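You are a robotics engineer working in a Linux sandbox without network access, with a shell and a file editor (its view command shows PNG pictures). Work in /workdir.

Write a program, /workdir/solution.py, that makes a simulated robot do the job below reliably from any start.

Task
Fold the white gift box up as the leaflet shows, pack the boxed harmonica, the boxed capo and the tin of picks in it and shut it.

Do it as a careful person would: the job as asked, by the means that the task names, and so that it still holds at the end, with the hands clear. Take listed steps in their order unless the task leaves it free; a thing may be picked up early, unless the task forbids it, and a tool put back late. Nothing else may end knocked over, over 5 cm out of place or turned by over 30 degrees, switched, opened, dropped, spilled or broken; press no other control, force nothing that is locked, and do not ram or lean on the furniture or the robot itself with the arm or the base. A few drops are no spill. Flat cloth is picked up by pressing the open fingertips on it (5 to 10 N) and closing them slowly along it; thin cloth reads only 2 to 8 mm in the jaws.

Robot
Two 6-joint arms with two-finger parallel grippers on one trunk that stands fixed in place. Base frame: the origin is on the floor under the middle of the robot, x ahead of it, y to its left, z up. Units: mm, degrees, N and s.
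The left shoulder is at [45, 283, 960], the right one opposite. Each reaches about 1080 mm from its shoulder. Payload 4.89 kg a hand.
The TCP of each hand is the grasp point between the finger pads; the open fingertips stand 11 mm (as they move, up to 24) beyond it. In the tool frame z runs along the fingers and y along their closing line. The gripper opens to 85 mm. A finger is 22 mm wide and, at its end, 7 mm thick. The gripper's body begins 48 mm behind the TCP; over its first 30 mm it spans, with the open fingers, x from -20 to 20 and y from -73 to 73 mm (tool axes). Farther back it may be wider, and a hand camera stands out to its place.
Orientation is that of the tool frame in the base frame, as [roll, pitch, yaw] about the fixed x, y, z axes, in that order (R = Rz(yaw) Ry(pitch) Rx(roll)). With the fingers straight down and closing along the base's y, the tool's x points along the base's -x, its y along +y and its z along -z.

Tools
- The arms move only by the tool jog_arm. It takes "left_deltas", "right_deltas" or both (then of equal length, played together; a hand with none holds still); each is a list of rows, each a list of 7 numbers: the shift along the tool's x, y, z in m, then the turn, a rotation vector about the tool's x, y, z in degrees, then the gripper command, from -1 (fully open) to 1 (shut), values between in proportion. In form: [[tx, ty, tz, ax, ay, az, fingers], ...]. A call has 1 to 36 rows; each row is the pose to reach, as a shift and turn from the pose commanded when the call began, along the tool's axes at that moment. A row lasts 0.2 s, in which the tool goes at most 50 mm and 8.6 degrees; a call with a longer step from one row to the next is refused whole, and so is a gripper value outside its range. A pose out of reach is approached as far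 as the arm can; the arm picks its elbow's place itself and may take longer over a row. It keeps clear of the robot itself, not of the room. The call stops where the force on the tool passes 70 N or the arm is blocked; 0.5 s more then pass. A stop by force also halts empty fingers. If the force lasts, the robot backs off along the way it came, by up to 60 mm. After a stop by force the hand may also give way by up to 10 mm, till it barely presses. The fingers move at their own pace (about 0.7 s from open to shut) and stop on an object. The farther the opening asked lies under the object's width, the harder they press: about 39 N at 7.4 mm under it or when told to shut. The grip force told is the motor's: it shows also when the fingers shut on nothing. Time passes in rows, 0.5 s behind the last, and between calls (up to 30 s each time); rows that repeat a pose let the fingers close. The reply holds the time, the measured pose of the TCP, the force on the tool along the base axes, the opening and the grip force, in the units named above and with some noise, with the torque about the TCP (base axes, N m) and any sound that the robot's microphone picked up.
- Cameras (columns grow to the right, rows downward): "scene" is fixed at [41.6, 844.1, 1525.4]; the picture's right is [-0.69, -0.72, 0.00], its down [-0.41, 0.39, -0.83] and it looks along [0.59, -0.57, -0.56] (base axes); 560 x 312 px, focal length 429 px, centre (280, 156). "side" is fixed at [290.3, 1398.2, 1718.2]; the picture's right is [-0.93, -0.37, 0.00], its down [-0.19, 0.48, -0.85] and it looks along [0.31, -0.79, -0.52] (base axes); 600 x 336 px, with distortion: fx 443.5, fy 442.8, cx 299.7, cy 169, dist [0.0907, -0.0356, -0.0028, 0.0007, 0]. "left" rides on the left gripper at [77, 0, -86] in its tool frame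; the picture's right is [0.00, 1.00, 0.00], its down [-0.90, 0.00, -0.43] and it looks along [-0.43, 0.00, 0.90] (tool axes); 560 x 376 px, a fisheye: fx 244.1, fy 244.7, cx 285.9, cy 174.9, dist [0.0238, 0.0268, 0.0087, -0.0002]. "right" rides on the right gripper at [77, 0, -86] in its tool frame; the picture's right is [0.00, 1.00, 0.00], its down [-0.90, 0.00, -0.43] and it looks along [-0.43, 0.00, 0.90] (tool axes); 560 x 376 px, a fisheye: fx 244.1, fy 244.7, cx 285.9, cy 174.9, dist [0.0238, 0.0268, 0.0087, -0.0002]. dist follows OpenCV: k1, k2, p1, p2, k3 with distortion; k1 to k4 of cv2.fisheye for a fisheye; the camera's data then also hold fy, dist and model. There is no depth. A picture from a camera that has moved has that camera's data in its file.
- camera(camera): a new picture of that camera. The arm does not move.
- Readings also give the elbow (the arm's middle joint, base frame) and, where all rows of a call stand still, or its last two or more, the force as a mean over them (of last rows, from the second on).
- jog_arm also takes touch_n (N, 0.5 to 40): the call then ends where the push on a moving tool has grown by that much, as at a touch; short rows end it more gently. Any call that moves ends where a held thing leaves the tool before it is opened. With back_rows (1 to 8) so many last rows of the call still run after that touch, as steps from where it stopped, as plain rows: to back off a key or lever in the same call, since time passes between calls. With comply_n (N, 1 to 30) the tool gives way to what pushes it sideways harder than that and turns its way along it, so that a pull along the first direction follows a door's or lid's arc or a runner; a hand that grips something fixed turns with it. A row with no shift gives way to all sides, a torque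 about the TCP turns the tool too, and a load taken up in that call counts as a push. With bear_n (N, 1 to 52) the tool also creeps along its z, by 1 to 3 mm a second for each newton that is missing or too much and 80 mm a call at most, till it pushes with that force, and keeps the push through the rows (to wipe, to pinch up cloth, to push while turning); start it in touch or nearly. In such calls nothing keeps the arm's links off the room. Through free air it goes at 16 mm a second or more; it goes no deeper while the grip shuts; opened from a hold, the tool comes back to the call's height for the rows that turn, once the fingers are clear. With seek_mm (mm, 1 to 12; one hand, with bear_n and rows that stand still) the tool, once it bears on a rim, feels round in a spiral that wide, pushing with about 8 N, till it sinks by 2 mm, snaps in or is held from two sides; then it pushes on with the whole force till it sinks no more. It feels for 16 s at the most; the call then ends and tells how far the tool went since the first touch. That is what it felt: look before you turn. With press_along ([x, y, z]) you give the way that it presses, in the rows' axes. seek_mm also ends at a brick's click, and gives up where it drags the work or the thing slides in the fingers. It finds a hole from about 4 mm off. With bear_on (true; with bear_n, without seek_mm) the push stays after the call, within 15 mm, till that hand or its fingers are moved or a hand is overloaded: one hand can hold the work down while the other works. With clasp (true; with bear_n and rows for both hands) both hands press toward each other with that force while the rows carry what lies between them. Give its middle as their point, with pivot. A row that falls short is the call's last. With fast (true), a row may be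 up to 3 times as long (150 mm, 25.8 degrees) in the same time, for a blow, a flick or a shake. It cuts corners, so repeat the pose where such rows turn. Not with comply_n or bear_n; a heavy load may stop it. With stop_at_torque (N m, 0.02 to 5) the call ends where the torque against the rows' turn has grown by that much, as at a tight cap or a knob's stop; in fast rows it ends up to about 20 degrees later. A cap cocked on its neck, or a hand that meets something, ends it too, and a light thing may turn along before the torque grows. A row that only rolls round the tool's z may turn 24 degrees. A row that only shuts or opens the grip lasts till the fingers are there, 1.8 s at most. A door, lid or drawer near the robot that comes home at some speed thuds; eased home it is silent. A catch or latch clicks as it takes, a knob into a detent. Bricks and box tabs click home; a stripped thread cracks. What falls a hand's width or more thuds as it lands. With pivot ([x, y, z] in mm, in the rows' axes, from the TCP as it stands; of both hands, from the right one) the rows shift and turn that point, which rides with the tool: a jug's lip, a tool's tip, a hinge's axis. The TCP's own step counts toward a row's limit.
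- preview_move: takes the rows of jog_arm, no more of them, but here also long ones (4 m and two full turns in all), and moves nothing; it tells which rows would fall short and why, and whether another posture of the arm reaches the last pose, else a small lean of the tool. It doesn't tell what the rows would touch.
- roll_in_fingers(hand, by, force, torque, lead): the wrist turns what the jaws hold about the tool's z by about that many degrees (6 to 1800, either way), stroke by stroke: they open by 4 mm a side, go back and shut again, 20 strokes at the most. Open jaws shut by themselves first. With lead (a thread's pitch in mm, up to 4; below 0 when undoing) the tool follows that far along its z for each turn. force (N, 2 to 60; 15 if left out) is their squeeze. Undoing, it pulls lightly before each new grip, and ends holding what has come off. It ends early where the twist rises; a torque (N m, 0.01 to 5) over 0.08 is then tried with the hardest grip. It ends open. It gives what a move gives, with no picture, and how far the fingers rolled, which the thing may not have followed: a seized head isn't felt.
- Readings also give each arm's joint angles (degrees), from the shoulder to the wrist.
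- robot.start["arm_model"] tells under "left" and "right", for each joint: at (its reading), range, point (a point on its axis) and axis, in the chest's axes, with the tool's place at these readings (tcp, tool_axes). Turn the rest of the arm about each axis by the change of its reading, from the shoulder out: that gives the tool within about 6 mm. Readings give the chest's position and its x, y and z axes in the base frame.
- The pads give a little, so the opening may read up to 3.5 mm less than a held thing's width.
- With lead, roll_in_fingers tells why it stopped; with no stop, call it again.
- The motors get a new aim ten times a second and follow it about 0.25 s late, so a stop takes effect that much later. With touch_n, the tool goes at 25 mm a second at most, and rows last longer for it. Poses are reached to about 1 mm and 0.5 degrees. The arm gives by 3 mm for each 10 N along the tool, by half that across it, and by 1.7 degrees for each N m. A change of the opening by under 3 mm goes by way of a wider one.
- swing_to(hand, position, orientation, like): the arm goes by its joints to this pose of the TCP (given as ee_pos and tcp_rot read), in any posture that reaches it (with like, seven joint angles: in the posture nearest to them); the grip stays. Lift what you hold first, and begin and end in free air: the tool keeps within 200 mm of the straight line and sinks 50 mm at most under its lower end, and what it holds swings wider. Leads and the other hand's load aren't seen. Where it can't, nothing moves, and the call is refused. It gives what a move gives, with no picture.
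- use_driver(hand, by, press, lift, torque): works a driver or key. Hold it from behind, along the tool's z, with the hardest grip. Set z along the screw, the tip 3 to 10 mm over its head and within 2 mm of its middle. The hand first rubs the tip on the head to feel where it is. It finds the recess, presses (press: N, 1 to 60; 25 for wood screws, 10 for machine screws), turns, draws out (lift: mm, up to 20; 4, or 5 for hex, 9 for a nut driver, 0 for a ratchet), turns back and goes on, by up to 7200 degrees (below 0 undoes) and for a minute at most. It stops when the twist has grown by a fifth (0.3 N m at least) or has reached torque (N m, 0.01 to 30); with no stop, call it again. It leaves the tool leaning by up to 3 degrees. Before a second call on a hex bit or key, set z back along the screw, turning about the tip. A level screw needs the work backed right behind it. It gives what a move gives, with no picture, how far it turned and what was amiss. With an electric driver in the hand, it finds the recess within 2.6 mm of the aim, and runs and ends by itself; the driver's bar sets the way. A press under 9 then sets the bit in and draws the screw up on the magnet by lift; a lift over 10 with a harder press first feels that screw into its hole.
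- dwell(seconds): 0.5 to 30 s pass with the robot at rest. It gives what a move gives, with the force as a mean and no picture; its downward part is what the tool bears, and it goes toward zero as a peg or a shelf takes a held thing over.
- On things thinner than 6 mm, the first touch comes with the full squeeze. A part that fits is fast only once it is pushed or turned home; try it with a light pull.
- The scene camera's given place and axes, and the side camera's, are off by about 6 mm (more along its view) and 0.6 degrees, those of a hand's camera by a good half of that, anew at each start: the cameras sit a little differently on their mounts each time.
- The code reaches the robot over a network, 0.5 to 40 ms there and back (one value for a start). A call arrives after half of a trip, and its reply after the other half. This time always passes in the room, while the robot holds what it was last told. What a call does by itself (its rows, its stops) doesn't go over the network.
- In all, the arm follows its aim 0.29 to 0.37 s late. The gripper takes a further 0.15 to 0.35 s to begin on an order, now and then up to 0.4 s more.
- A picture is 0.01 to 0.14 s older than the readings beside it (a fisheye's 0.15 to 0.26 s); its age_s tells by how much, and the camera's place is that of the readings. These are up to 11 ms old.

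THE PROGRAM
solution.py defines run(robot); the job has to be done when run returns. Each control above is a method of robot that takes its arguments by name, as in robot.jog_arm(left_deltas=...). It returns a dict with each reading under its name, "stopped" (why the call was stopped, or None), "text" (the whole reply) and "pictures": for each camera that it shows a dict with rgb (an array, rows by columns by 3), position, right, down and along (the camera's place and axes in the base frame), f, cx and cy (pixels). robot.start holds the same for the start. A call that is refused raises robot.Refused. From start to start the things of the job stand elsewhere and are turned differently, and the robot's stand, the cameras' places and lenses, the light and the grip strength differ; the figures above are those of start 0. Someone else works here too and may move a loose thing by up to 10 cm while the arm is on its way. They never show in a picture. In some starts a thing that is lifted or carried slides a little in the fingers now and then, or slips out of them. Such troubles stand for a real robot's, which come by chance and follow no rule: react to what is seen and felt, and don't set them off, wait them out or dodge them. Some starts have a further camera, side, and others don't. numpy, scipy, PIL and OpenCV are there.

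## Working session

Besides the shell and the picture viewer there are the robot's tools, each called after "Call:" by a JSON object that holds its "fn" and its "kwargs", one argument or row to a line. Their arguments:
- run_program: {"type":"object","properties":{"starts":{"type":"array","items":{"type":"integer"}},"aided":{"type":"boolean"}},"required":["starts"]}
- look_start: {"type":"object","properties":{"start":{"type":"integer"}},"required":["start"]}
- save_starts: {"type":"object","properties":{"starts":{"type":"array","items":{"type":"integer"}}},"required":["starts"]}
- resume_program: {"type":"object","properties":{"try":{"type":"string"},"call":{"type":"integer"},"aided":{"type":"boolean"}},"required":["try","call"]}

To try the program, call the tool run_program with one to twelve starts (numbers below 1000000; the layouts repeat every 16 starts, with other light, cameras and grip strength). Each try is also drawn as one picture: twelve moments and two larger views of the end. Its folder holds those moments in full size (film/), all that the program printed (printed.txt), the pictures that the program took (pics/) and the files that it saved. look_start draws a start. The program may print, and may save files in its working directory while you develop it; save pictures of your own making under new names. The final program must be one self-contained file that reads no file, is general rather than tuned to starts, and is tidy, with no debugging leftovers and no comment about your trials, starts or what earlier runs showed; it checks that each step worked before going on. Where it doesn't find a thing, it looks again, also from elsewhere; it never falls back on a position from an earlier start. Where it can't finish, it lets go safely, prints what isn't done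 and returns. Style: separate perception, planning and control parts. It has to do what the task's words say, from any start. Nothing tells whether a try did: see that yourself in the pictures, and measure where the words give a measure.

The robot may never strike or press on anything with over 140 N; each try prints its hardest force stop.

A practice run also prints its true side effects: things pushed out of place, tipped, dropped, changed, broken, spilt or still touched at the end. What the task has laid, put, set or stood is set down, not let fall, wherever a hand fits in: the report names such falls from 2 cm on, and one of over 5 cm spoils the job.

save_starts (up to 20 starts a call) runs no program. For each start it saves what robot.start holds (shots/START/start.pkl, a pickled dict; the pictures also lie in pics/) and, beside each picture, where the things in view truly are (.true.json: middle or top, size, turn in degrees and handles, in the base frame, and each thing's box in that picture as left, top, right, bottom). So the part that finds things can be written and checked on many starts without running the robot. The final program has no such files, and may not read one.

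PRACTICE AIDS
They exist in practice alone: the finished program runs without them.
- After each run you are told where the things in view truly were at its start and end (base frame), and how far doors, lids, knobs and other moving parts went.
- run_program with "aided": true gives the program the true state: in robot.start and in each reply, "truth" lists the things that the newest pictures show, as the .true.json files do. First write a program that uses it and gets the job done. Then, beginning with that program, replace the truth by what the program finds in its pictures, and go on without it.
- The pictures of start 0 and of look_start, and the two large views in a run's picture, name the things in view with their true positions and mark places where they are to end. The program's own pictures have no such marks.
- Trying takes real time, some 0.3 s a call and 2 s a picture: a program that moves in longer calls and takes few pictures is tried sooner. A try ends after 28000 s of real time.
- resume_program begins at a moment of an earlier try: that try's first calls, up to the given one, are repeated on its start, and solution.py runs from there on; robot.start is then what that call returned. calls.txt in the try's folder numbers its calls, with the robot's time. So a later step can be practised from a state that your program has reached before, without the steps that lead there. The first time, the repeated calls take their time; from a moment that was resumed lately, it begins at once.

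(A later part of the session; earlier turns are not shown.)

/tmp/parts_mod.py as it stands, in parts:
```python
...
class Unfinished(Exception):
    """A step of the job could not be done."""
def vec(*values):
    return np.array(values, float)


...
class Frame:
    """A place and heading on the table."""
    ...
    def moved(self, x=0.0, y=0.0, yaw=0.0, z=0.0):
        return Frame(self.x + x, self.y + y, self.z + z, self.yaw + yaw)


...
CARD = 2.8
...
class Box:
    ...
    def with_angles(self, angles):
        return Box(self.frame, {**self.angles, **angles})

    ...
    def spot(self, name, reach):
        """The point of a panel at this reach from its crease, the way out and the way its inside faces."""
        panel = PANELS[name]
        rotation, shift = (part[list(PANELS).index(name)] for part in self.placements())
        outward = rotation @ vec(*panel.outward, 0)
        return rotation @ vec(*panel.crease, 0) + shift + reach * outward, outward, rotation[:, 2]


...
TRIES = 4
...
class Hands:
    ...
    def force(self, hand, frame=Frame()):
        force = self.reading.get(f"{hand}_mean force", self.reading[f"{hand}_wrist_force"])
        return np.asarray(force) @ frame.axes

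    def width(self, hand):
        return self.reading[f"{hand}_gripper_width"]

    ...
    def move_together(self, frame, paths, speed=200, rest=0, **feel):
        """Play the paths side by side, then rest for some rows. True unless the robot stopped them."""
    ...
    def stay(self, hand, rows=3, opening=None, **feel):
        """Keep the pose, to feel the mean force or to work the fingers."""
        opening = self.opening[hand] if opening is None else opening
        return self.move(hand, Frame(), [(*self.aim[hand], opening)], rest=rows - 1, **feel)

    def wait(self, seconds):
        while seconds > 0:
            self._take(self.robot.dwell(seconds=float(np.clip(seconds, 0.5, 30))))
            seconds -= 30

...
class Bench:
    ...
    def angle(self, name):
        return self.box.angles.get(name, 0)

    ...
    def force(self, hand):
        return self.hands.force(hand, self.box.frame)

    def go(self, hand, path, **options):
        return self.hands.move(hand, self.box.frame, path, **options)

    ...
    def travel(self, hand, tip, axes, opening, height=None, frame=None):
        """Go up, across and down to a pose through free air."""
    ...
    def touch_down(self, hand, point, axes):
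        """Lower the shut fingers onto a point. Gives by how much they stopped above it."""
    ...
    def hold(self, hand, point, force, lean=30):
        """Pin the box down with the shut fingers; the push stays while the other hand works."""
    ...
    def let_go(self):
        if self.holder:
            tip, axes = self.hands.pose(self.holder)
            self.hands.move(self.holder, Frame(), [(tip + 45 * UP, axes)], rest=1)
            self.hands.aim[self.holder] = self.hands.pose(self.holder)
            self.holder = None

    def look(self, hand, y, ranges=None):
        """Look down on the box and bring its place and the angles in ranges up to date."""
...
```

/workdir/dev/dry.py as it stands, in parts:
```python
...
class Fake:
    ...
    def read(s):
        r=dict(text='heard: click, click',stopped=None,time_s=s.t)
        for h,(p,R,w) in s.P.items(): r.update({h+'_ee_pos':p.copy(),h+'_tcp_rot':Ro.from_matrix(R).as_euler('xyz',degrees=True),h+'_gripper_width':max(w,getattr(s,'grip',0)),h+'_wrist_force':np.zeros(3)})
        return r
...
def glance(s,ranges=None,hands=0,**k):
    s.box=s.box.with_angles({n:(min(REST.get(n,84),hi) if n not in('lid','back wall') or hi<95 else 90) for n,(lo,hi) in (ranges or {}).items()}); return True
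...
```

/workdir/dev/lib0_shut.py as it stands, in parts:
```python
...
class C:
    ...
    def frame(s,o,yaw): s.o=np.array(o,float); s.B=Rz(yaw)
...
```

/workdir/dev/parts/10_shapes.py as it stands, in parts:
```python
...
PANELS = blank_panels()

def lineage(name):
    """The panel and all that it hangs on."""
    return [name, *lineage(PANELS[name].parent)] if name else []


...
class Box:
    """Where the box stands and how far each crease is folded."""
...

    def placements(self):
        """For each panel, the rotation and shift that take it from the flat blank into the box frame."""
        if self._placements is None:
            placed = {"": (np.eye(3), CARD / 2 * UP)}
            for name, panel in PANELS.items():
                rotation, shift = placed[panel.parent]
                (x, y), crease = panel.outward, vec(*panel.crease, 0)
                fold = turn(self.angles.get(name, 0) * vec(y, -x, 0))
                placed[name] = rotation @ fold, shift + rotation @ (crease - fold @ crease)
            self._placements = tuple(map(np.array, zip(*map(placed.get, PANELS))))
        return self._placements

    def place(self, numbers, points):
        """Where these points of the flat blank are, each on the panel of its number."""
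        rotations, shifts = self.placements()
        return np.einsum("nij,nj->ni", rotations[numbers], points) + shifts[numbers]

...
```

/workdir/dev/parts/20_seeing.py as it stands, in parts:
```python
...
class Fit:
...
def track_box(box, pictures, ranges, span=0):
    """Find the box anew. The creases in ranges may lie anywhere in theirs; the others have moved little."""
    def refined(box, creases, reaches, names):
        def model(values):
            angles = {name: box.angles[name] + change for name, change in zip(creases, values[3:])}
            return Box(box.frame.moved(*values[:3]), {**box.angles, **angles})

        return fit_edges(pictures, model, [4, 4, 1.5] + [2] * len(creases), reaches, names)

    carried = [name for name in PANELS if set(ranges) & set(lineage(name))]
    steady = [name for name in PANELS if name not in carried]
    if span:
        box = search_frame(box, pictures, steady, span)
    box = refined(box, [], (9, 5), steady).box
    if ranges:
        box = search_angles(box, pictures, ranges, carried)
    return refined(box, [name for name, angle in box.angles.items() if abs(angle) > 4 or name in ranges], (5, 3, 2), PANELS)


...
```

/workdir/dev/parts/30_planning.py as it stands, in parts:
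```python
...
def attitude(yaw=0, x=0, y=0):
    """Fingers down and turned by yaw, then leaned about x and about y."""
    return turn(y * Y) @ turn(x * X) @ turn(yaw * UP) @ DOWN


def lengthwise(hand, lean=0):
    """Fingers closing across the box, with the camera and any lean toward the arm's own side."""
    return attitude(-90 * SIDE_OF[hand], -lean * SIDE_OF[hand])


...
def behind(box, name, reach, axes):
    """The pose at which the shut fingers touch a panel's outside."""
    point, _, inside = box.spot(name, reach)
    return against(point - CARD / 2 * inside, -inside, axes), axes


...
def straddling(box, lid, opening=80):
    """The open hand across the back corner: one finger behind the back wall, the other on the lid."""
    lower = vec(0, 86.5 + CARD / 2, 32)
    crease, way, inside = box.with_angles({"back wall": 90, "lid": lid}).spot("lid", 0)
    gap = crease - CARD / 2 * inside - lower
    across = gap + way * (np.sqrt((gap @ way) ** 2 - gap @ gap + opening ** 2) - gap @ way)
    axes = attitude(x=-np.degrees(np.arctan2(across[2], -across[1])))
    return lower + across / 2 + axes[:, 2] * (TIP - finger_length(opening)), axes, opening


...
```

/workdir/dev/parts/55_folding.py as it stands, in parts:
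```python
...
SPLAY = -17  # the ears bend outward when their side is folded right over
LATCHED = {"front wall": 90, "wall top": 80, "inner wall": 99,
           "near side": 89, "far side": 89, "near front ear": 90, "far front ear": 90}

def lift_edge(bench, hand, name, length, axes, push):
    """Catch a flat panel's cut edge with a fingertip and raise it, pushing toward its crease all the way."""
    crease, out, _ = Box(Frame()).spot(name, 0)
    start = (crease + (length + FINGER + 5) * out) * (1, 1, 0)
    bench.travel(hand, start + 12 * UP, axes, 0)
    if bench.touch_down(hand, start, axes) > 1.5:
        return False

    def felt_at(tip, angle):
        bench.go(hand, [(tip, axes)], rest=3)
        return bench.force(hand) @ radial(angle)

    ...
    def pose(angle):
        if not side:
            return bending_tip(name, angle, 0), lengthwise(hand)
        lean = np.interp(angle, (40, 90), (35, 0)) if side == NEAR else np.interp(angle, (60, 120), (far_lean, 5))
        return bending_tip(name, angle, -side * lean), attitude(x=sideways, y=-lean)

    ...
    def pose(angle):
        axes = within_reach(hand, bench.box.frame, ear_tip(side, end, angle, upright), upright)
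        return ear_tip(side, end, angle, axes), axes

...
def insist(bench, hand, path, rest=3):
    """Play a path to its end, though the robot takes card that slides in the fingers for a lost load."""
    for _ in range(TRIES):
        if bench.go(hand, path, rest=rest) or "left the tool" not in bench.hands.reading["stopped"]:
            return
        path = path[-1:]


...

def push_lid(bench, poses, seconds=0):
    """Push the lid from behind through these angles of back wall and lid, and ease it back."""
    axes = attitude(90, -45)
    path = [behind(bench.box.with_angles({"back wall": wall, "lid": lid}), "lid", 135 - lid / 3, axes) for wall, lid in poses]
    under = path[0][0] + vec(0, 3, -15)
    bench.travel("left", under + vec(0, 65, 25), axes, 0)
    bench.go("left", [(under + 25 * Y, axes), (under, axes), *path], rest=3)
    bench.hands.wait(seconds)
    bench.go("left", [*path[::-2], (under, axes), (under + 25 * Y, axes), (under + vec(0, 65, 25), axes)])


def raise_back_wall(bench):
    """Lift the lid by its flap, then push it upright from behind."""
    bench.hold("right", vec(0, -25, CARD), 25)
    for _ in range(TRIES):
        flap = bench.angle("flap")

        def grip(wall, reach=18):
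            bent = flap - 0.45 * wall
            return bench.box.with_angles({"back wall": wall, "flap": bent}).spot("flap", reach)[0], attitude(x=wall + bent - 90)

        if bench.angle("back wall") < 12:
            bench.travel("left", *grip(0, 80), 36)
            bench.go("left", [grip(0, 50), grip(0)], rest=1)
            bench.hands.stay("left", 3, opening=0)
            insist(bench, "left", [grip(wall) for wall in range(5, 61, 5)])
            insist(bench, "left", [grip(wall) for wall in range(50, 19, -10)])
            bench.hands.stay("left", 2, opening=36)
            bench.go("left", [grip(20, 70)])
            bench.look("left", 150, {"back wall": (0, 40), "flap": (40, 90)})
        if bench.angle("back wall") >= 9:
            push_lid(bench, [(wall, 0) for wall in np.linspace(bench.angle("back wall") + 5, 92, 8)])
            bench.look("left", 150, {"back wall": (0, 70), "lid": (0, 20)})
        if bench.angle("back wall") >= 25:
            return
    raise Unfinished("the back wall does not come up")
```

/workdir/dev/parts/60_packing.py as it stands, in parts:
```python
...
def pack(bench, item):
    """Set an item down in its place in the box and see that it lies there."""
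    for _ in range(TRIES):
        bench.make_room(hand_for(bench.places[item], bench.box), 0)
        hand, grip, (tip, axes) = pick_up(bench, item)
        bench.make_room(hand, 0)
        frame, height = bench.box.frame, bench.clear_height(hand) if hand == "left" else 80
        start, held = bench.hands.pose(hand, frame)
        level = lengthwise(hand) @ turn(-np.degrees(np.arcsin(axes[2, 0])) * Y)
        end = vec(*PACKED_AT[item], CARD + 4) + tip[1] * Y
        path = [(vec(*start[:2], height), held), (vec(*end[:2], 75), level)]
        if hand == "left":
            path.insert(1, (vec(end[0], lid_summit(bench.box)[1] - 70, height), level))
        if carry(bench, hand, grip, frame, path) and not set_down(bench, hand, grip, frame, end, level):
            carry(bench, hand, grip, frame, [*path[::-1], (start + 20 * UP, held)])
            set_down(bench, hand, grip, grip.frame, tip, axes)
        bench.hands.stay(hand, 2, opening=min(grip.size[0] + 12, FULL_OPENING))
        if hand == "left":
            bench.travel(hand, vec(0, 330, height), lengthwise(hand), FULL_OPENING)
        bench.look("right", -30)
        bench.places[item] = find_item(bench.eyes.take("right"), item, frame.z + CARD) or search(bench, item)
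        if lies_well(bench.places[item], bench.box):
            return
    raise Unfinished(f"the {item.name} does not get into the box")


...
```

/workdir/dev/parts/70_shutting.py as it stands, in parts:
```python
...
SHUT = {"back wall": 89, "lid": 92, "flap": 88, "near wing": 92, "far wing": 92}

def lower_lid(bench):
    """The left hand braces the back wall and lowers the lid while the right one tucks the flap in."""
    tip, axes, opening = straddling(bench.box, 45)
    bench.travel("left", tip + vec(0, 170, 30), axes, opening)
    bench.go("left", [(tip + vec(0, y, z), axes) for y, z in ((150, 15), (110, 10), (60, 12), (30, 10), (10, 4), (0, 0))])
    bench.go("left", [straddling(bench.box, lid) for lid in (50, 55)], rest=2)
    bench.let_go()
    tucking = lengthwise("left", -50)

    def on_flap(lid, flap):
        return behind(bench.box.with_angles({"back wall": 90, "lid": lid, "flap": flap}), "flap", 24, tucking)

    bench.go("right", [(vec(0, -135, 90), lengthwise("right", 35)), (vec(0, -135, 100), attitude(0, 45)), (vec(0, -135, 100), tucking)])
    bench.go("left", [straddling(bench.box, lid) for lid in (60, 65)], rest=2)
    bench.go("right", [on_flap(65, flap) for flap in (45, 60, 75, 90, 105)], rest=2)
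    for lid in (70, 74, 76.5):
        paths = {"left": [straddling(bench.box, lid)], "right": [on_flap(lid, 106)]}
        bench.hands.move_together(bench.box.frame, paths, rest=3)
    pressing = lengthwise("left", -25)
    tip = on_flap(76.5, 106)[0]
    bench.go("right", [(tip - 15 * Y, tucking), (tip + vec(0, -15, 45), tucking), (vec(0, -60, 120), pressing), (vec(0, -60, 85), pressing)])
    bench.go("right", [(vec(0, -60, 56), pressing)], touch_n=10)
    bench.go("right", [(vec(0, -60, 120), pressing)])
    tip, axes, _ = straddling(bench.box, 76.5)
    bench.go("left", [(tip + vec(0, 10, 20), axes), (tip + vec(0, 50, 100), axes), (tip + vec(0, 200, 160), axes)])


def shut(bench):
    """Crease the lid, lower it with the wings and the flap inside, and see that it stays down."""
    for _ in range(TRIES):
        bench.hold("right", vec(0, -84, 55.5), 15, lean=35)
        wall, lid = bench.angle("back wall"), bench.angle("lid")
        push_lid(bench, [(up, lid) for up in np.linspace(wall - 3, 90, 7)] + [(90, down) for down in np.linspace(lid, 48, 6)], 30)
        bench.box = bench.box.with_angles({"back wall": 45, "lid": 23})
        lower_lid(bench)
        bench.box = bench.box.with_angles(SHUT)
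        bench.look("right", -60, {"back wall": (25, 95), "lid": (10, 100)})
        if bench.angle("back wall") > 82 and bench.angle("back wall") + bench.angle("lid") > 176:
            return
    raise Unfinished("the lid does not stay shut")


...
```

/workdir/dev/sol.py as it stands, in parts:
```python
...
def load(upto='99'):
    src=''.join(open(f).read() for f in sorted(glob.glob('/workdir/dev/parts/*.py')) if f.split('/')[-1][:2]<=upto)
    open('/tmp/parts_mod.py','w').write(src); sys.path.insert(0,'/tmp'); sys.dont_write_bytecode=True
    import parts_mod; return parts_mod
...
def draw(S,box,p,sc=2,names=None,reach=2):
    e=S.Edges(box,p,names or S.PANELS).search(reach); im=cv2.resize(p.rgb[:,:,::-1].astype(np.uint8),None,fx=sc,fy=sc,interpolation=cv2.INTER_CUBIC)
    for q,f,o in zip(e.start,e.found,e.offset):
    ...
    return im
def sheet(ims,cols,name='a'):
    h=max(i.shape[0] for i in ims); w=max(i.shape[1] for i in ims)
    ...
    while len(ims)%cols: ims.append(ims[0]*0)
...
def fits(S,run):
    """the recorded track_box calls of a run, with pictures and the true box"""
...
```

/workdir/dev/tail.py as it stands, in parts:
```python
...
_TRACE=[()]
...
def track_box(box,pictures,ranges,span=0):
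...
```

```bash
cd /workdir; cat dev/tfit.py dev/sol.py; nproc
```

```text
# replays the recorded looks of runs with the present perception
import sys; sys.path.insert(0,'/workdir/dev')
from sol import *; import time
S=load(); ab=lambda n:''.join(w[0] for w in n.split())
show=[a[1:] for a in sys.argv[1:] if a[0]=='@']; ims=[]
for run in [d.split('/')[-1] for a in sys.argv[1:] if a[0]!='@' for d in sorted(glob.glob('/workdir/runs/'+a+'*'))]:
  for f in fits(S,run):
    t=f['true']
    if t is None or not (f['box'].angles or f['ranges']) and not show: continue
    if show and str(f['n']) not in show: continue
    prior=S.Box(f['box'].frame,{**{k:(t.angles.get(k,v) if abs(t.angles.get(k,v)-v)>12 else v) for k,v in f['box'].angles.items()},**{k:0 for k in f['ranges']}})
    if f['ranges']: f['ranges']=dict([next(iter(f['ranges'].items()))]) if 'side' in next(iter(f['ranges'])) else f['ranges']
    prior=prior.with_angles({k:-17 for k,v in t.angles.items() if 'ear' in k and v<-5 and k not in f['ranges'] and prior.angles.get(k,0)>-5})
    if prior.angles.get('wall top',0)>70: prior=prior.with_angles({k:90 for k in ('near side','far side','near front ear','far front ear')})
    P=[p for p in f['P'] if p.position[2]>900]; t0=time.time(); r=S.track_box(prior,P,f['ranges']); b=r.box
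    wrong=S.track_box(S.Box(prior.frame.moved(25,18,6),prior.angles),P,f['ranges'])
    print(run[4:],f['n'],'err %.1f %.1f %.1f'%(b.frame.x-t.frame.x,b.frame.y-t.frame.y,b.frame.yaw-t.frame.yaw),'met',r.met,'%.2f'%r.share,'(wrong %d %.2f off %.0f)'%(wrong.met,wrong.share,np.linalg.norm(wrong.box.frame.origin-t.frame.origin)),
      *['%s%s=%.0f/%.0f'%('*'*(k in f['ranges']),ab(k),v,t.angles.get(k,np.nan)) for k,v in b.angles.items() if k in f['ranges'] or abs(v-t.angles.get(k,v))>4])
    if show: ims+=[draw(S,b,p,1.5) for p in P]
if ims: sheet(ims,2)
# loads the parts as a module
import glob,sys,types,pickle,json,numpy as np,cv2
def load(upto='99'):
    src=''.join(open(f).read() for f in sorted(glob.glob('/workdir/dev/parts/*.py')) if f.split('/')[-1][:2]<=upto)
    open('/tmp/parts_mod.py','w').write(src); sys.path.insert(0,'/tmp'); sys.dont_write_bytecode=True
    import parts_mod; return parts_mod
def pic(S,png):
    c=json.load(open(png[:-4]+'.json')); c['rgb']=cv2.imread(png)[:,:,::-1]
    return S.Picture('left' if 'left' in png.split('/')[-1] else 'right',c)
def draw(S,box,p,sc=2,names=None,reach=2):
    e=S.Edges(box,p,names or S.PANELS).search(reach); im=cv2.resize(p.rgb[:,:,::-1].astype(np.uint8),None,fx=sc,fy=sc,interpolation=cv2.INTER_CUBIC)
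    for q,f,o in zip(e.start,e.found,e.offset):
        cv2.circle(im,tuple(((q+.5)*sc-.5).round().astype(int).tolist()),1,(0,0,255) if not f else (0,200,0) if abs(o)<1 else (255,0,255),-1)
    return im
def sheet(ims,cols,name='a'):
    h=max(i.shape[0] for i in ims); w=max(i.shape[1] for i in ims)
    ims=[cv2.copyMakeBorder(i,0,h-i.shape[0],0,w-i.shape[1],0) for i in ims]
    while len(ims)%cols: ims.append(ims[0]*0)
    cv2.imwrite(f'/workdir/v/{name}.png',np.vstack([np.hstack(ims[i:i+cols]) for i in range(0,len(ims),cols)]))
def things(tr):
    tr=tr['things'] if isinstance(tr,dict) else tr
    return {t['name']:t for t in tr or []}
def fits(S,run):
    """the recorded track_box calls of a run, with pictures and the true box"""
    d=glob.glob('/workdir/runs/'+run)[0]; F=pickle.load(open(d+'/fits.pkl','rb')); out=[]
    J=[(f,json.load(open(f))['position']) for f in sorted(glob.glob(d+'/pics/*.json')) if ('left' in f[-12:] or 'right' in f[-12:]) and 'true' not in f]
    at=0; last=None; full={}
    for f in F:
        if f['n']!=last:
            P=[]
            for h,pos in f['views']:
                i=next(i for i in range(at,len(J)) if h in J[i][0][-12:] and np.abs(np.subtract(J[i][1],pos)).max()<.01); at=i+1
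                p=pic(S,J[i][0][:-5]+'.png'); p.set_mount(f['mounts'][h]); p.cast=f['casts'][h]; p.file=J[i][0].split('/')[-1][:-5]; P.append(p)
            last=f['n']; T=f['truth']
            full.update({n[15:].replace('left','near').replace('right','far').replace('lid wing','wing').replace('lid flap','flap'):t['now'] for n,t in T.items() if 'now' in t})
            b=T.get('white gift box'); tb=S.Box(S.Frame(*b['centre'][:2],740,b['yaw']),dict(full)) if b else None
            out.append(dict(n=f['n'],P=P,box=S.Box(S.Frame(*f['frame']),f['angles']),ranges=f['ranges'],true=tb,run=run))
    return out
2
```

```bash
cd /workdir; cat > /tmp/t8.py <<'E'
import sys; sys.path.insert(0,'/workdir/dev')
from sol import *
S=load(); ims=[]
L={"front wall": 89.6, "wall top": 79, "inner wall": 100,"near side": 89, "far side": 89, "near front ear": 90, "far front ear": 90}
for run,ns,bws in (('043_start0',(215,220,225,230),(16,33,34,34)),('043_start1',(204,209),(17,33)),('043_start15',(188,193),(16,33))):
    F={f['n']:f for f in fits(S,run)}
    for n,bw in zip(ns,bws):
        f=F[n]; prior=f['box'].with_angles({**L,'lid':0,'flap':70,'back wall':0})
        r=S.track_box(prior,f['P'],{'back wall':(0,60)})
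        print(run,n,len(f['P']),'true',bw,'est %.1f'%r.box.angles['back wall'],r.met,'%.2f'%r.share)
        if n in(215,220,209,193): ims.append(draw(S,prior.with_angles({'back wall':bw}),f['P'][0],1.4))
sheet(ims,2)
E
python3 /tmp/t8.py
```

```text
043_start0 215 1 true 16 est 12.1 277 0.68
043_start0 220 1 true 33 est 28.8 309 0.74
043_start0 225 1 true 34 est 32.8 277 0.70
043_start0 230 1 true 34 est 34.7 289 0.70
043_start1 204 1 true 17 est 5.4 198 0.54
043_start1 209 1 true 33 est 20.0 183 0.50
043_start15 188 1 true 16 est 12.7 283 0.70
043_start15 193 1 true 33 est 26.5 230 0.59
```

View /workdir/v/a.png

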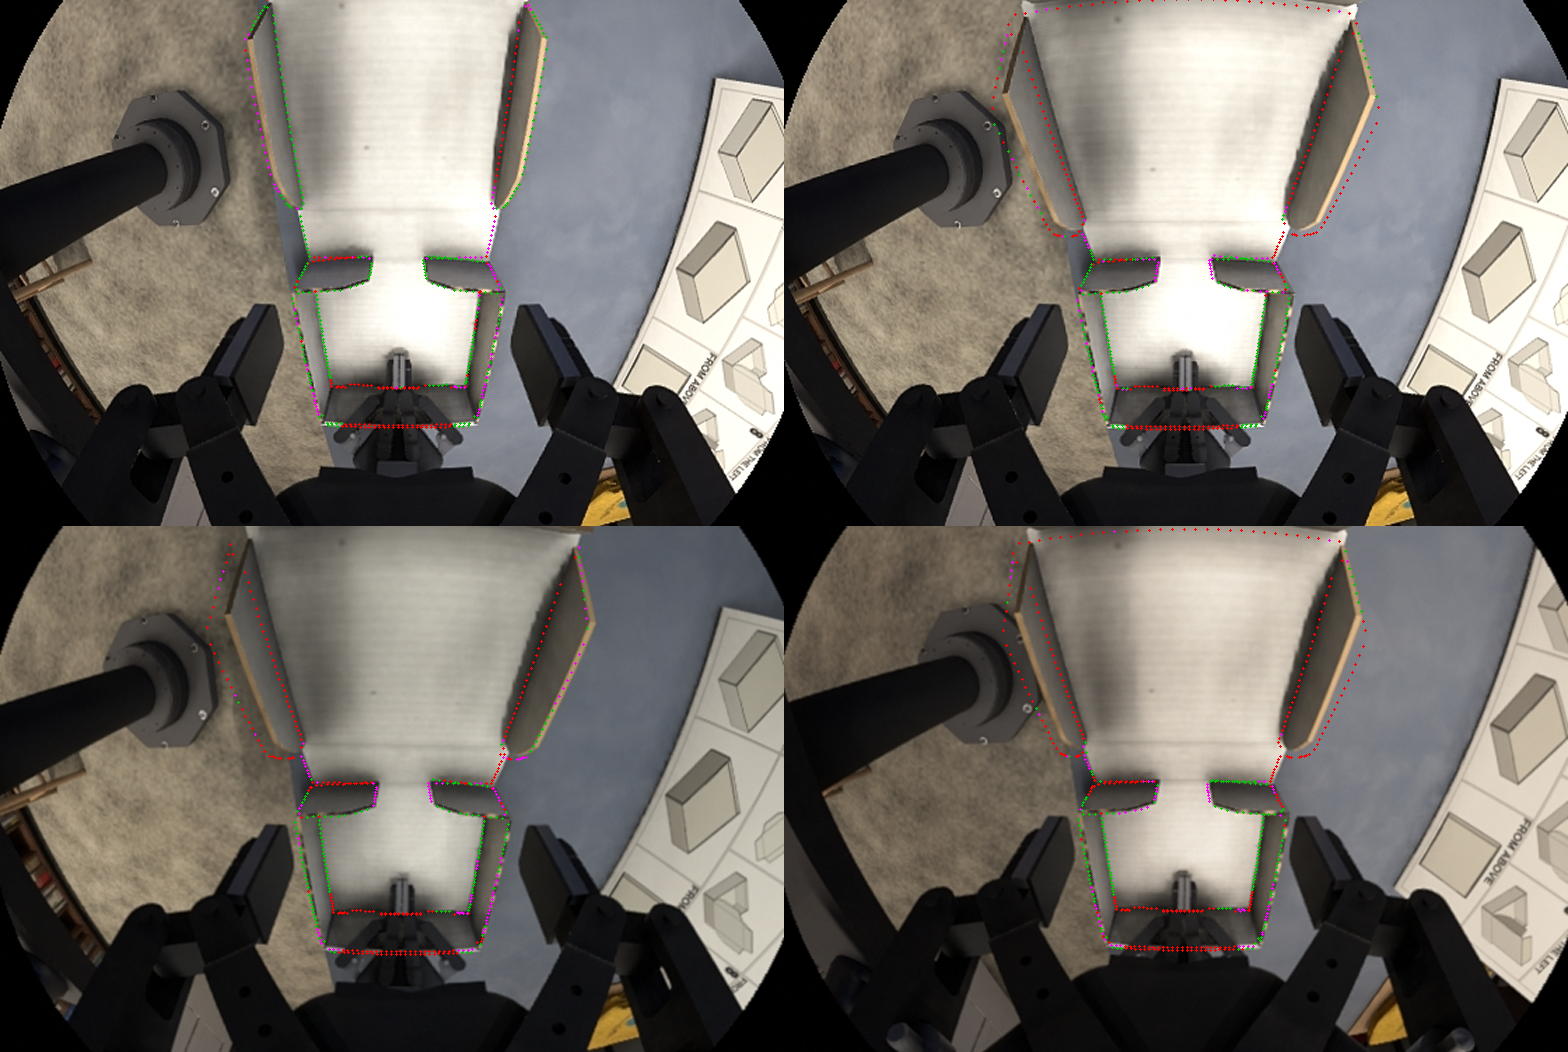

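```bash
cd /workdir; python3 - <<'E'
p='/workdir/dev/parts/10_shapes.py'; s=open(p).read()
s=s.replace('''def lineage(name):''','''LATCHED = {"front wall": 89.6, "wall top": 79, "inner wall": 100,
           "near side": 89, "far side": 89, "near front ear": 90, "far front ear": 90}


def lineage(name):''')
s=s.replace('''    def placements(self):''','''    def loose_creases(self):
        """Those that are bent and that the front wall's tabs do not keep in place."""
        is_latched = LATCHED.items() <= self.angles.items()
        return [name for name, angle in self.angles.items() if abs(angle) > 4 and not (is_latched and name in LATCHED)]

    def placements(self):''')
open(p,'w').write(s)
p='/workdir/dev/parts/55_folding.py'; s=open(p).read()
a=s.index('LATCHED = {'); b=s.index('\n\n\ndef lift_edge')
s=s[:a].rstrip('\n')+s[b:]
open(p,'w').write(s)
p='/workdir/dev/parts/20_seeing.py'; s=open(p).read()
s=s.replace('''refined(box, [name for name, angle in box.angles.items() if abs(angle) > 4 or name in ranges], (5, 3, 2), PANELS)''','''refined(box, sorted({*box.loose_creases(), *ranges}), (5, 3, 2), PANELS)''')
open(p,'w').write(s)
E
cat > /tmp/t8.py <<'E'
import sys; sys.path.insert(0,'/workdir/dev')
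from sol import *
S=load(); ims=[]
for run,ns in (('043_start0',(234,249,265,279)),):
    F={f['n']:f for f in fits(S,run)}
    for n in ns:
        f=F[n]; prior=f['box'].with_angles({**S.LATCHED,'lid':0,'flap':70,'back wall':0}); t=f['true'].frame
        for P in (f['P'],f['P'][:1],f['P'][1:]):
            r=S.track_box(prior,P,{'back wall':(0,60)}); b=r.box.frame
            print(run,n,[p.hand for p in P],'est %.1f'%r.box.angles['back wall'],r.met,'%.2f'%r.share,'err %.1f %.1f %.1f'%(b.x-t.x,b.y-t.y,b.yaw-t.yaw))
        if n in(279,): ims+=[draw(S,S.Box(t,prior.with_angles({'back wall':34}).angles),p,1.7) for p in f['P']]
for run in ('043_start0','043_start1','043_start15'):
  for f in fits(S,run):
    if f['box'].angles.get('wall top',0)>70 and f['n']<205 and f['true'] and 'back wall' not in f['ranges']:
        prior=f['box'].with_angles({**S.LATCHED,**{k:0 for k in f['ranges'] if k not in S.LATCHED}}); t=f['true'].frame
        r=S.track_box(prior,f['P'],f['ranges']); b=r.box.frame
        print(run,f['n'],r.met,'%.2f'%r.share,'err %.1f %.1f %.1f'%(b.x-t.x,b.y-t.y,b.yaw-t.yaw),*['%s=%.0f/%.0f'%(k,r.box.angles[k],f['true'].angles.get(k,0)) for k in f['ranges']])
sheet(ims,2)
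E
python3 /tmp/t8.py
```

```text
043_start0 234 ['left', 'right'] est 27.7 427 0.59 err 0.7 0.3 0.6
043_start0 234 ['left'] est 27.7 259 0.57 err 0.4 0.2 0.5
043_start0 234 ['right'] est 15.0 170 0.61 err 0.8 1.9 0.3
043_start0 249 ['left', 'right'] est 33.9 407 0.62 err 0.4 -0.1 0.2
043_start0 249 ['left'] est 34.0 270 0.74 err 0.0 0.3 0.2
043_start0 249 ['right'] est 24.4 176 0.59 err 0.6 0.1 0.1
043_start0 265 ['left', 'right'] est 33.8 402 0.64 err 0.5 -0.1 0.3
043_start0 265 ['left'] est 34.0 239 0.70 err -0.2 0.2 0.1
043_start0 265 ['right'] est 27.2 183 0.63 err 0.8 0.2 0.3
043_start0 279 ['left', 'right'] est 34.2 396 0.64 err 0.4 1.6 0.4
043_start0 279 ['left'] est 33.7 237 0.67 err 0.2 -0.5 0.4
043_start0 279 ['right'] est 27.7 166 0.63 err 0.6 1.5 0.4
043_start0 140 243 0.75 err 1.0 0.1 0.1 front wall=90/90
043_start0 151 185 0.63 err 1.9 -0.2 0.4 near back ear=82/83
043_start0 157 205 0.67 err 1.0 0.1 0.4 far back ear=83/84
043_start0 168 253 0.77 err -0.8 0.2 -0.1 near wing=92/93
043_start0 185 253 0.73 err 0.0 0.5 0.4 far wing=93/94
043_start0 202 281 0.69 err 1.2 -0.7 0.5 flap=71/70
043_start1 129 253 0.74 err 0.3 -0.9 -0.3 front wall=91/90
043_start1 140 176 0.67 err 0.6 -0.6 -0.1 near back ear=85/85
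043_start1 146 221 0.75 err -0.6 -0.4 -0.2 far back ear=83/83
043_start1 157 221 0.78 err -0.6 0.1 -0.4 near wing=92/92
043_start1 174 203 0.68 err -0.3 -0.7 0.3 far wing=99/95
043_start1 191 240 0.73 err 0.2 0.2 0.4 flap=77/73
043_start15 112 265 0.76 err 0.1 -0.9 0.6 front wall=89/90
043_start15 123 199 0.70 err 1.6 0.3 0.9 near back ear=85/85
043_start15 129 212 0.67 err 1.4 -0.5 0.8 far back ear=87/86
043_start15 140 197 0.76 err 0.4 -0.4 0.3 near wing=96/97
043_start15 158 215 0.73 err 0.7 -0.1 0.6 far wing=93/94
043_start15 175 233 0.70 err 2.0 -1.0 -0.1 flap=73/71
```

View /workdir/v/a.png

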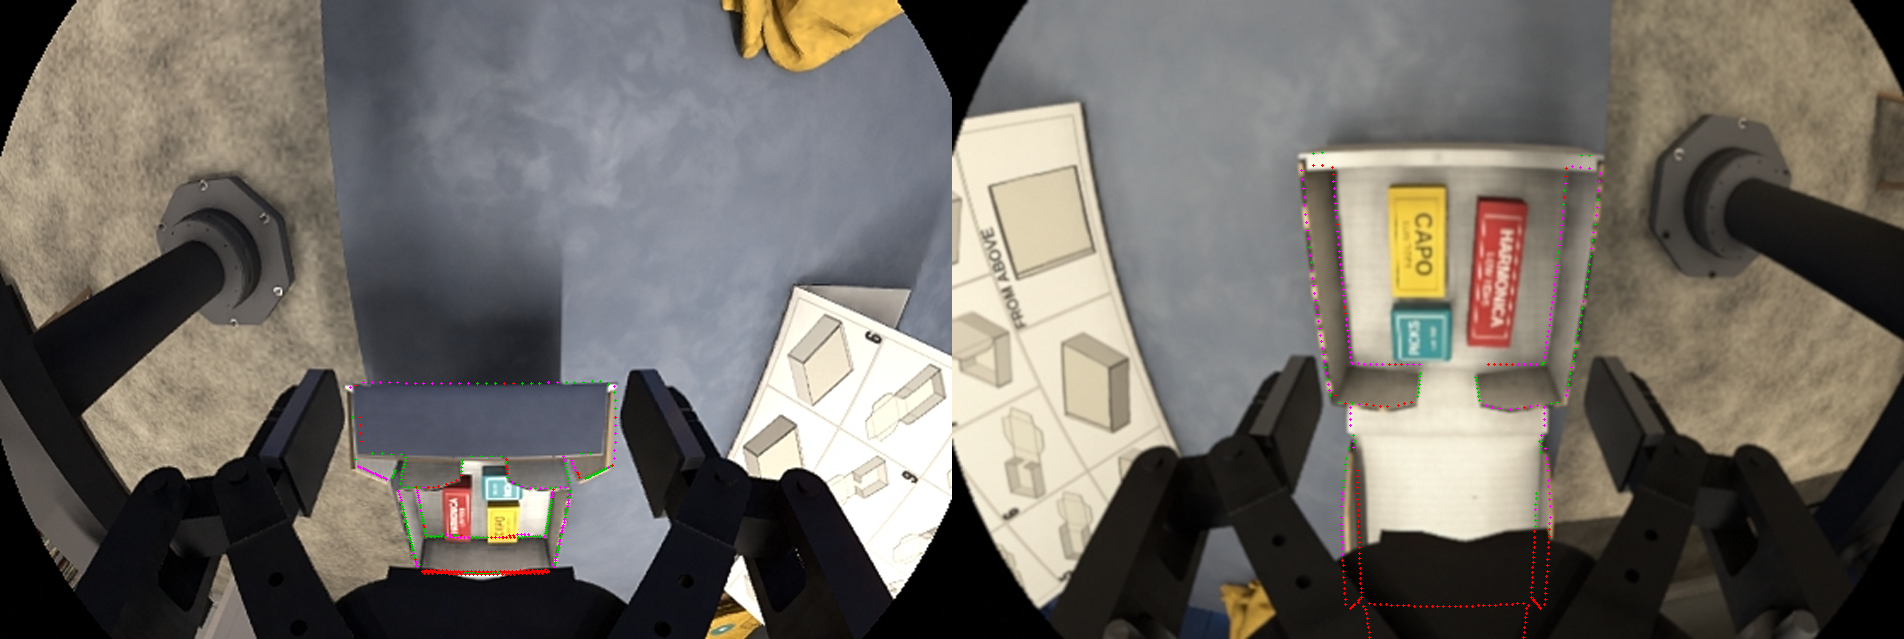

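```bash
cd /workdir; python3 - <<'E'
p='/workdir/dev/parts/55_folding.py'; s=open(p).read()
a=s.index('def push_lid(')
s=s[:a]+'''def push_lid(bench, poses, seconds=0):
    """Push the lid from behind through these angles of back wall and lid, and ease it back."""
    axes = attitude(90, -45)
    path = [behind(bench.box.with_angles({"back wall": wall, "lid": lid}), "lid", 135 - lid / 3, axes) for wall, lid in poses]
    approach = [(path[0][0] + vec(0, y, z), axes) for y, z in ((80, 25), (50, 0))]
    bench.travel("left", *approach[0], 0)
    if bench.go("left", [*approach, *path], rest=3):
        bench.hands.wait(seconds)
    bench.go("left", [*path[:0:-2], path[0], *approach[::-1]])


def lift_by_flap(bench):
    """Pinch the flap and swing the lid up, so that it stays high enough for a finger to get under it."""
    flap = bench.angle("flap")

    def grip(wall, reach=18):
        bent = flap - 0.45 * wall
        return bench.box.with_angles({"back wall": wall, "flap": bent}).spot("flap", reach)[0], attitude(x=wall + bent - 90)

    bench.travel("left", *grip(0, 80), 36)
    bench.go("left", [grip(0, 50), grip(0)], rest=1)
    bench.hands.stay("left", 3, opening=0)
    if bench.hands.width("left") > 1.2:
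        insist(bench, "left", [grip(wall) for wall in range(5, 61, 5)])
        insist(bench, "left", [grip(wall) for wall in range(50, 19, -10)])
    is_held = bench.hands.width("left") > 1.2
    bench.hands.stay("left", 2, opening=36)
    bench.go("left", [grip(20, 70)])
    return is_held


def raise_back_wall(bench):
    """Lift the lid by its flap, then push it upright from behind."""
    bench.hold("right", vec(0, -25, CARD), 25)
    for _ in range(TRIES):
        if bench.angle("back wall") >= 9 or lift_by_flap(bench):
            bench.box = bench.box.with_angles({"back wall": 17})
            push_lid(bench, [(wall, 0) for wall in range(8, 93, 12)])
        bench.box = bench.box.with_angles({"back wall": 34})
        bench.look("left", 330, {"back wall": (0, 50)})
        if bench.angle("back wall") >= 25:
            return
    raise Unfinished("the back wall does not come up")


'''
open(p,'w').write(s)
p='/workdir/dev/parts/30_planning.py'; s=open(p).read()
s=s.replace("lower = vec(0, 86.5 + CARD / 2, 32)","lower = vec(0, 86.5 + CARD / 2, 37)")
open(p,'w').write(s)
p='/workdir/dev/parts/60_packing.py'; s=open(p).read()
s=s.replace('bench.look("right", -30)','bench.look("right", -60)')
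open(p,'w').write(s)
p='/workdir/dev/parts/70_shutting.py'; s=open(p).read()
a=s.index('def lower_lid('); b=s.index('def shut(')
s=s[:a]+'''def tuck_flap(bench):
    """The left hand braces the back wall and lowers the lid while the right one leads the flap in."""
    tip, axes, opening = straddling(bench.box, 45)
    bench.travel("left", tip + vec(0, 170, 25), axes, opening)
    bench.go("left", [(tip + vec(0, y, z), axes) for y, z in ((150, 10), (110, 5), (60, 7), (30, 6), (10, 2), (0, 0))]
             + [straddling(bench.box, lid) for lid in (50, 55)], rest=2)
    bench.let_go()
    tucking = lengthwise("left", -50)

    def on_flap(lid, flap):
        return behind(bench.box.with_angles({"back wall": 90, "lid": lid, "flap": flap}), "flap", 24, tucking)

    bench.go("right", [(vec(0, -135, 90), lengthwise("right", 35)), (vec(0, -135, 100), attitude(0, 45)), (vec(0, -135, 100), tucking)])
    bench.go("left", [straddling(bench.box, lid) for lid in (60, 65)], rest=2)
    bench.go("right", [on_flap(65, flap) for flap in (30, 45, 60, 75, 90, 100, 112)], rest=2)
    for lid in (70, 74, 78, 82, 85):
        paths = {"left": [straddling(bench.box, lid)], "right": [on_flap(min(lid, 75.5), 113)]}
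        bench.hands.move_together(bench.box.frame, paths, rest=3)
        if bench.force("left")[2] > 6:
            break
    tip = on_flap(75.5, 113)[0]
    bench.go("right", [(tip - 25 * Y, tucking), (vec(0, -125, 110), tucking)])
    return bench.force("left")[2] < 6


def press_lid(bench):
    """Press the lid home near its front, unless it sits on something."""
    pressing = lengthwise("left", -25)
    bench.go("right", [(vec(0, -60, 115), pressing), (vec(0, -60, 85), pressing)])
    bench.touch_down("right", vec(0, -60, 55), pressing)
    bench.go("right", [(vec(0, -60, 115), pressing), (vec(0, -140, 130), pressing)])


def release_lid(bench):
    tip, axes = bench.hands.pose("left", bench.box.frame)
    insist(bench, "left", [(tip + vec(0, y, z), axes) for y, z in ((10, 12), (60, 45), (150, 70), (210, 130))], rest=0)


'''+s[b:]
open(p,'w').write(s)
E
cat > dev/x1.py <<'E'
_SIDE=True; _FIX=False
def _x(bench):
    bench.box=Box(Frame(777+_E[0],-75.6+_E[1],bench.box.frame.z,-1+_E[2]),{**bench.box.angles,**LATCHED})
    bench.hold("right", vec(0, -84, 55.5), 15, lean=35)
    push_lid(bench, [(up, 0) for up in range(25, 91, 13)] + [(90, down) for down in range(8, 49, 8)], 30)
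    bench.box = bench.box.with_angles({"back wall": 45, "lid": 23})
    _TRACE[0]=('side',)
    if tuck_flap(bench): press_lid(bench)
    release_lid(bench)
    _TRACE[0]=()
    bench.box = bench.box.with_angles(SHUT)
    bench.travel('left',vec(0,150,160),lengthwise('left'),85)
    bench.look('right',-90)
    bench.travel('right',vec(0,-40,160),lengthwise('right'),85); bench.glance()
STEPS=[('x',_x)]*10; _TO=_FROM=0; _E=(2,-3,-1)
E
X=x1.py dev/b 043_start0 9 9
```

```text
resume /workdir/runs/043_start0 step 9 call 280
```

Call:
{"fn": "resume_program", "kwargs": {
  "try": "runs/043_start0",
  "call": 280,
  "aided": true
}}

```text
start 0: the program ran to its end; ended at 889 s after 47 calls; force stops 0; side effects: none; picture: runs/047_start0/film.png
truly, at the start (base frame, mm): white gift box middle [833.0, -120.0, 741.0], turned 37.0 degrees; boxed harmonica middle [766.0, 389.0, 750.0], turned 127.0 degrees; white gift box inside top [832.0, -118.0, 743.0], turned 37.0 degrees; boxed capo middle [803.0, -343.0, 749.0], turned -118.0 degrees; tin of picks middle [919.0, 384.0, 748.0], turned 149.0 degrees; white gift box lid flap middle [637.0, 139.0, 741.0], turned to -0.0 degrees (shut 90.0, open 0.0); white gift box right lid wing middle [775.0, 119.0, 741.0], turned to 0.0 degrees (shut 90.0, open 0.0); white gift box lid middle [700.0, 57.0, 741.0], turned to -0.0 degrees (shut 90.0, open 0.0); white gift box left lid wing middle [620.0, 1.0, 741.0], turned to 0.0 degrees (shut 90.0, open 0.0); white gift box left side middle [747.0, -185.0, 741.0], turned to -0.0 degrees (shut 90.0, open 0.0); white gift box left back ear middle [679.0, -95.0, 741.0], turned to 0.0 degrees (shut 90.0, open 0.0); white gift box left front ear middle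 [815.0, -274.0, 741.0], turned to -0.0 degrees (shut 90.0, open 0.0); white gift box right back ear middle [851.0, 35.0, 741.0], turned to 0.0 degrees (shut 90.0, open 0.0); white gift box back wall middle [765.0, -29.0, 741.0], turned to -0.0 degrees (shut 90.0, open 0.0)
truly, at the end (base frame, mm): white gift box wall top middle [773.0, -163.0, 795.0], turned to 77.9 degrees (shut 90.0, open 0.0); white gift box lid middle [776.0, -74.0, 792.0], turned to 92.2 degrees (shut 90.0, open 0.0); white gift box inner wall middle [773.0, -159.0, 770.0], turned to 101.1 degrees (shut 90.0, open 0.0); white gift box lid flap middle [773.0, -155.0, 768.0], turned to 88.0 degrees (shut 90.0, open 0.0); white gift box front wall middle [773.0, -166.0, 768.0], turned to 89.6 degrees (shut 90.0, open 0.0); white gift box back wall middle [779.0, 8.0, 768.0], turned to 89.5 degrees (shut 90.0, open 0.0); white gift box left side middle [694.0, -76.0, 768.0], turned to 89.4 degrees (shut 90.0, open 0.0); white gift box right side middle [858.0, -82.0, 768.0], turned to 89.4 degrees (shut 90.0, open 0.0); box leaflet middle [1164.0, -18.0, 873.0], turned -92.0 degrees
truly, parts that move: white gift box lid flap turns from 90 (shut) to 0 (open) degrees: -0 at the start, -0 to 109.9 on the way, 88 at the end; white gift box right lid wing turns from 90 (shut) to 0 (open) degrees: 0 at the start, 0 to 93.7 on the way, 93.3 at the end; white gift box lid turns from 90 (shut) to 0 (open) degrees: -0 at the start, -0.5 to 92.2 on the way, 92.2 at the end; white gift box left lid wing turns from 90 (shut) to 0 (open) degrees: 0 at the start, 0 to 92.5 on the way, 92.3 at the end; white gift box left side turns from 90 (shut) to 0 (open) degrees: -0 at the start, -0 to 89.4 on the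 way, 89.4 at the end; white gift box left back ear turns from 90 (shut) to 0 (open) degrees: 0 at the start, 0 to 90 on the way, 89.6 at the end; white gift box left front ear turns from 90 (shut) to 0 (open) degrees: -0 at the start, -0 to -0 on the way, -0 at the end; white gift box right back ear turns from 90 (shut) to 0 (open) degrees: 0 at the start, 0 to 90 on the way, 89.6 at the end
OK 0:889s
```

```bash
cd /workdir; W=230 dev/l 047 | sed -E 's/ (iw|wt|ns|fs)=[0-9]+//g'
```

```text
== 0 x
 #282 788.9 r [ 1.2 -85.8 73.7] F[ 0.6 -0.4 -0.5] w0
 #283 790.6 r [ 0.8 -84.4 54.6] F[-0.9 0.9 -0.7] w0
 #284 794.8 r [ 2.4 -86. 50.7] F[-1.6 -1.8 13.7] w0
 #285 801.1 l [ 2.6 342.1 93.3] F[0.2 0. 0.3] w0
 #286 806.4 l [ 0.1 -3.5 139.7] F[0.3 0.6 0.3] w0
 #288 840.6 l [ 1. 343.1 93.7] F[-0.4 -0.2 -0.1] w0
 #289 845.5 l [ 1.7 226.5 90. ] F[-1. 0.6 -0.2] w80 ‖ bw=45 fw=90 nw=92 l=24 f=70 fw=94 ([777, -75], -1)
 #291 848.6 l [-0. 54. 58.8] F[ 0. 5.1 -0. ] w81 ‖ bw=90 fw=90 nw=92 l=52 f=70 fw=94 ([777, -75, 742], -1)
 #293 850.0 r [ 0.8 -84.9 87.1] F[ 0.1 -0.4 0.6] w0 ‖ bw=90 fw=90 nw=92 l=52 f=70 fw=94 ([777, -77], -1)
 #295 855.5 r [ 1.2 -134.5 100.5] F[ 0.6 0. -0.5] w0 ‖ bw=90 fw=90 nw=92 l=52 f=70 fw=94 ([777, -77], -1)
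 #297 857.1 l [ 1.5 51.1 54. ] F[-0.3 0.9 0.8] w80 ‖ bw=90 fw=90 nw=92 l=60 f=70 fw=94 ([777, -79], -1)
 #299 859.8 r [ 0.7 -71.5 90.1] F[ 0.3 -2.6 1.6] w0 ‖ bw=86 fw=90 nw=92 l=73 f=99 fw=94 ([776, -78], -2)
 #301 861.3 l [ 0.5 50.9 50.2] F[ 0.6 2.8 -1.1] w81 | r [ 1.1 -73.9 77.5] F[-0.1 -2.7 1.1] w0 ‖ bw=86 fw=90 nw=92 l=77 f=102 fw=93 ([776, -77], -2)
 #303 862.9 l [ 0.9 49.7 47.7] F[-0.8 3. 0.9] w81 | r [ 0.1 -75.7 66. ] F[ 0.7 -3.3 0.9] w0 ‖ bw=86 fw=90 nw=92 l=80 f=105 fw=93 ([776, -77], -2)
 #305 864.4 l [ 0.5 49. 44.5] F[0.9 3.2 0. ] w81 | r [ 0.1 -76.5 62.7] F[-0.1 -2.8 0.8] w0 ‖ bw=87 fw=90 nw=92 l=81 f=104 fw=93 ([776, -78], -2)
 #307 866.0 l [ 1.1 48. 43. ] F[-0.9 4.5 1.7] w81 | r [ 0.1 -76.7 62.2] F[ 0.4 -3.7 0.2] w0 ‖ bw=87 fw=90 nw=92 l=81 f=106 fw=93 ([776, -78], -2)
 #309 867.5 l [ 1.1 47. 43.8] F[-0.9 4. 5. ] w82 | r [ 0.1 -76.9 62.1] F[ 0.5 -4.1 -0.2] w0 ‖ bw=88 fw=90 nw=92 l=80 f=110 fw=93 ([776, -78], -2)
 #311 868.6 r [ 1.3 -101. 67.7] F[ 2. 0.5 -1.3] w0 the held thing left the tool ‖ bw=89 fw=90 nw=92 l=83 f=95 fw=93 ([776, -78], -2)
 #313 870.4 r [ -0.8 -57.4 85. ] F[0.1 1.2 0.6] w0 ‖ bw=89 fw=90 nw=92 l=83 f=95 fw=93 ([776, -79], -2)
 #315 872.7 r [ -1.1 -57. 53.6] F[-0.3 0.1 2.3] w0 ‖ bw=90 fw=90 nw=92 l=92 f=88 fw=93 ([776, -79], -2)
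 #317 874.4 r [ -0.3 -137.6 131.9] F[-0.5 -0.2 -0.4] w0 ‖ bw=90 nw=92 l=92 f=88 fw=93 ([776, -79], -2)
 #319 877.0 l [ 1.5 255.9 172.6] F[ 0. -0.2 1.2] w80 ‖ bw=90 fw=90 nw=92 l=92 f=88 fw=93 ([776, -79], -2)
 #321 880.7 l [ 1.8 150.2 162.3] F[ 0.2 0.3 -0.1] w85
 #322 886.6 r [ -1. -88.7 158.4] F[ 0.3 -0.1 0.4] w85
LOOK #324 (776.1 -79.0 -2.1) err(0.1 -0.0 -0.1) 406/0.79 bw=91/90 f=88/88 fbe=85/90 ffe=90/?/89 fw=92/93/101 l=91/92 nbe=82/90 nfe=90/?/? nw=92/92/78
 #325 888.7 r [ -1.3 -39.7 159. ] F[ 0.3 0.4 -0. ] w85
LOOK #327 (775.7 -78.8 -2.1) err(-0.3 0.2 -0.1) 379/0.81 bw=91/90 f=88/88 fbe=84/90 ffe=90/?/89 fw=92/93/101 l=91/92 nbe=82/? nfe=90/?/89 nw=92/92/78
```

```bash
cd /workdir; cat > /tmp/t8.py <<'E'
import sys; sys.path.insert(0,'/workdir/dev')
from sol import *
S=load(); ims=[]
for run,ns in (('047_start0',(324,327)),('043_start0',(304,328,353))):
    F={f['n']:f for f in fits(S,run)}
    for n in ns:
        f=F[n]; t=f['true'].frame
        for extra in ({},{'lid':84},{'back wall':82,'lid':99})[:3 if run<'044' and 0 or run>'044' else 1]:
          prior=S.Box(t.moved(3,-4,1),{**f['box'].angles,**S.LATCHED,**S.SHUT,**extra})
          for P in (f['P'],f['P'][1:]):
            r=S.track_box(prior,P,{},24); b=r.box.frame
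            print(run,n,extra,len(P),'bw %.1f lid %.1f'%(r.box.angles['back wall'],r.box.angles['lid']),r.met,'%.2f'%r.share,'err %.1f %.1f %.1f'%(b.x-t.x,b.y-t.y,b.yaw-t.yaw))
        if n in(324,): ims+=[draw(S,S.Box(t,{**f['box'].angles,**S.SHUT}),p,1.5) for p in f['P']]
sheet(ims,2)
E
python3 /tmp/t8.py
```

```text
047_start0 324 {} 2 bw 89.5 lid 91.5 308 0.64 err 1.3 -0.4 -0.0
047_start0 324 {} 1 bw 89.5 lid 92.0 174 0.81 err -0.5 0.3 -0.6
047_start0 324 {'lid': 84} 2 bw 90.3 lid 86.6 343 0.66 err 1.8 -0.2 0.1
047_start0 324 {'lid': 84} 1 bw 90.9 lid 86.5 171 0.74 err 3.4 0.8 0.1
047_start0 324 {'back wall': 82, 'lid': 99} 2 bw 87.5 lid 91.8 312 0.63 err -1.0 -0.8 -0.1
047_start0 324 {'back wall': 82, 'lid': 99} 1 bw 85.5 lid 95.2 179 0.65 err 0.0 -0.8 0.1
047_start0 327 {} 2 bw 89.6 lid 89.1 281 0.64 err 0.1 0.5 -0.1
047_start0 327 {} 1 bw 89.2 lid 90.3 177 0.81 err 0.1 0.6 -0.1
047_start0 327 {'lid': 84} 2 bw 91.0 lid 85.7 265 0.62 err 0.5 0.7 -0.1
047_start0 327 {'lid': 84} 1 bw 90.4 lid 87.2 162 0.78 err 2.8 0.8 -0.1
047_start0 327 {'back wall': 82, 'lid': 99} 2 bw 84.7 lid 96.1 314 0.58 err 0.9 -4.3 -0.0
047_start0 327 {'back wall': 82, 'lid': 99} 1 bw 83.7 lid 98.9 124 0.50 err -0.1 -4.3 -0.0
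043_start0 304 {} 2 bw 92.1 lid 92.0 182 0.32 err 2.4 13.1 -0.1
043_start0 304 {} 1 bw 89.6 lid 92.1 73 0.30 err -1.1 -3.5 3.9
043_start0 328 {} 2 bw 92.7 lid 92.1 164 0.38 err 1.6 -1.2 -0.5
043_start0 328 {} 1 bw 93.0 lid 92.1 88 0.44 err 19.3 -1.9 -0.5
043_start0 353 {} 2 bw 90.7 lid 91.9 161 0.34 err 2.5 0.7 -0.2
043_start0 353 {} 1 bw 89.4 lid 92.0 142 0.63 err 2.5 0.8 -0.2
```

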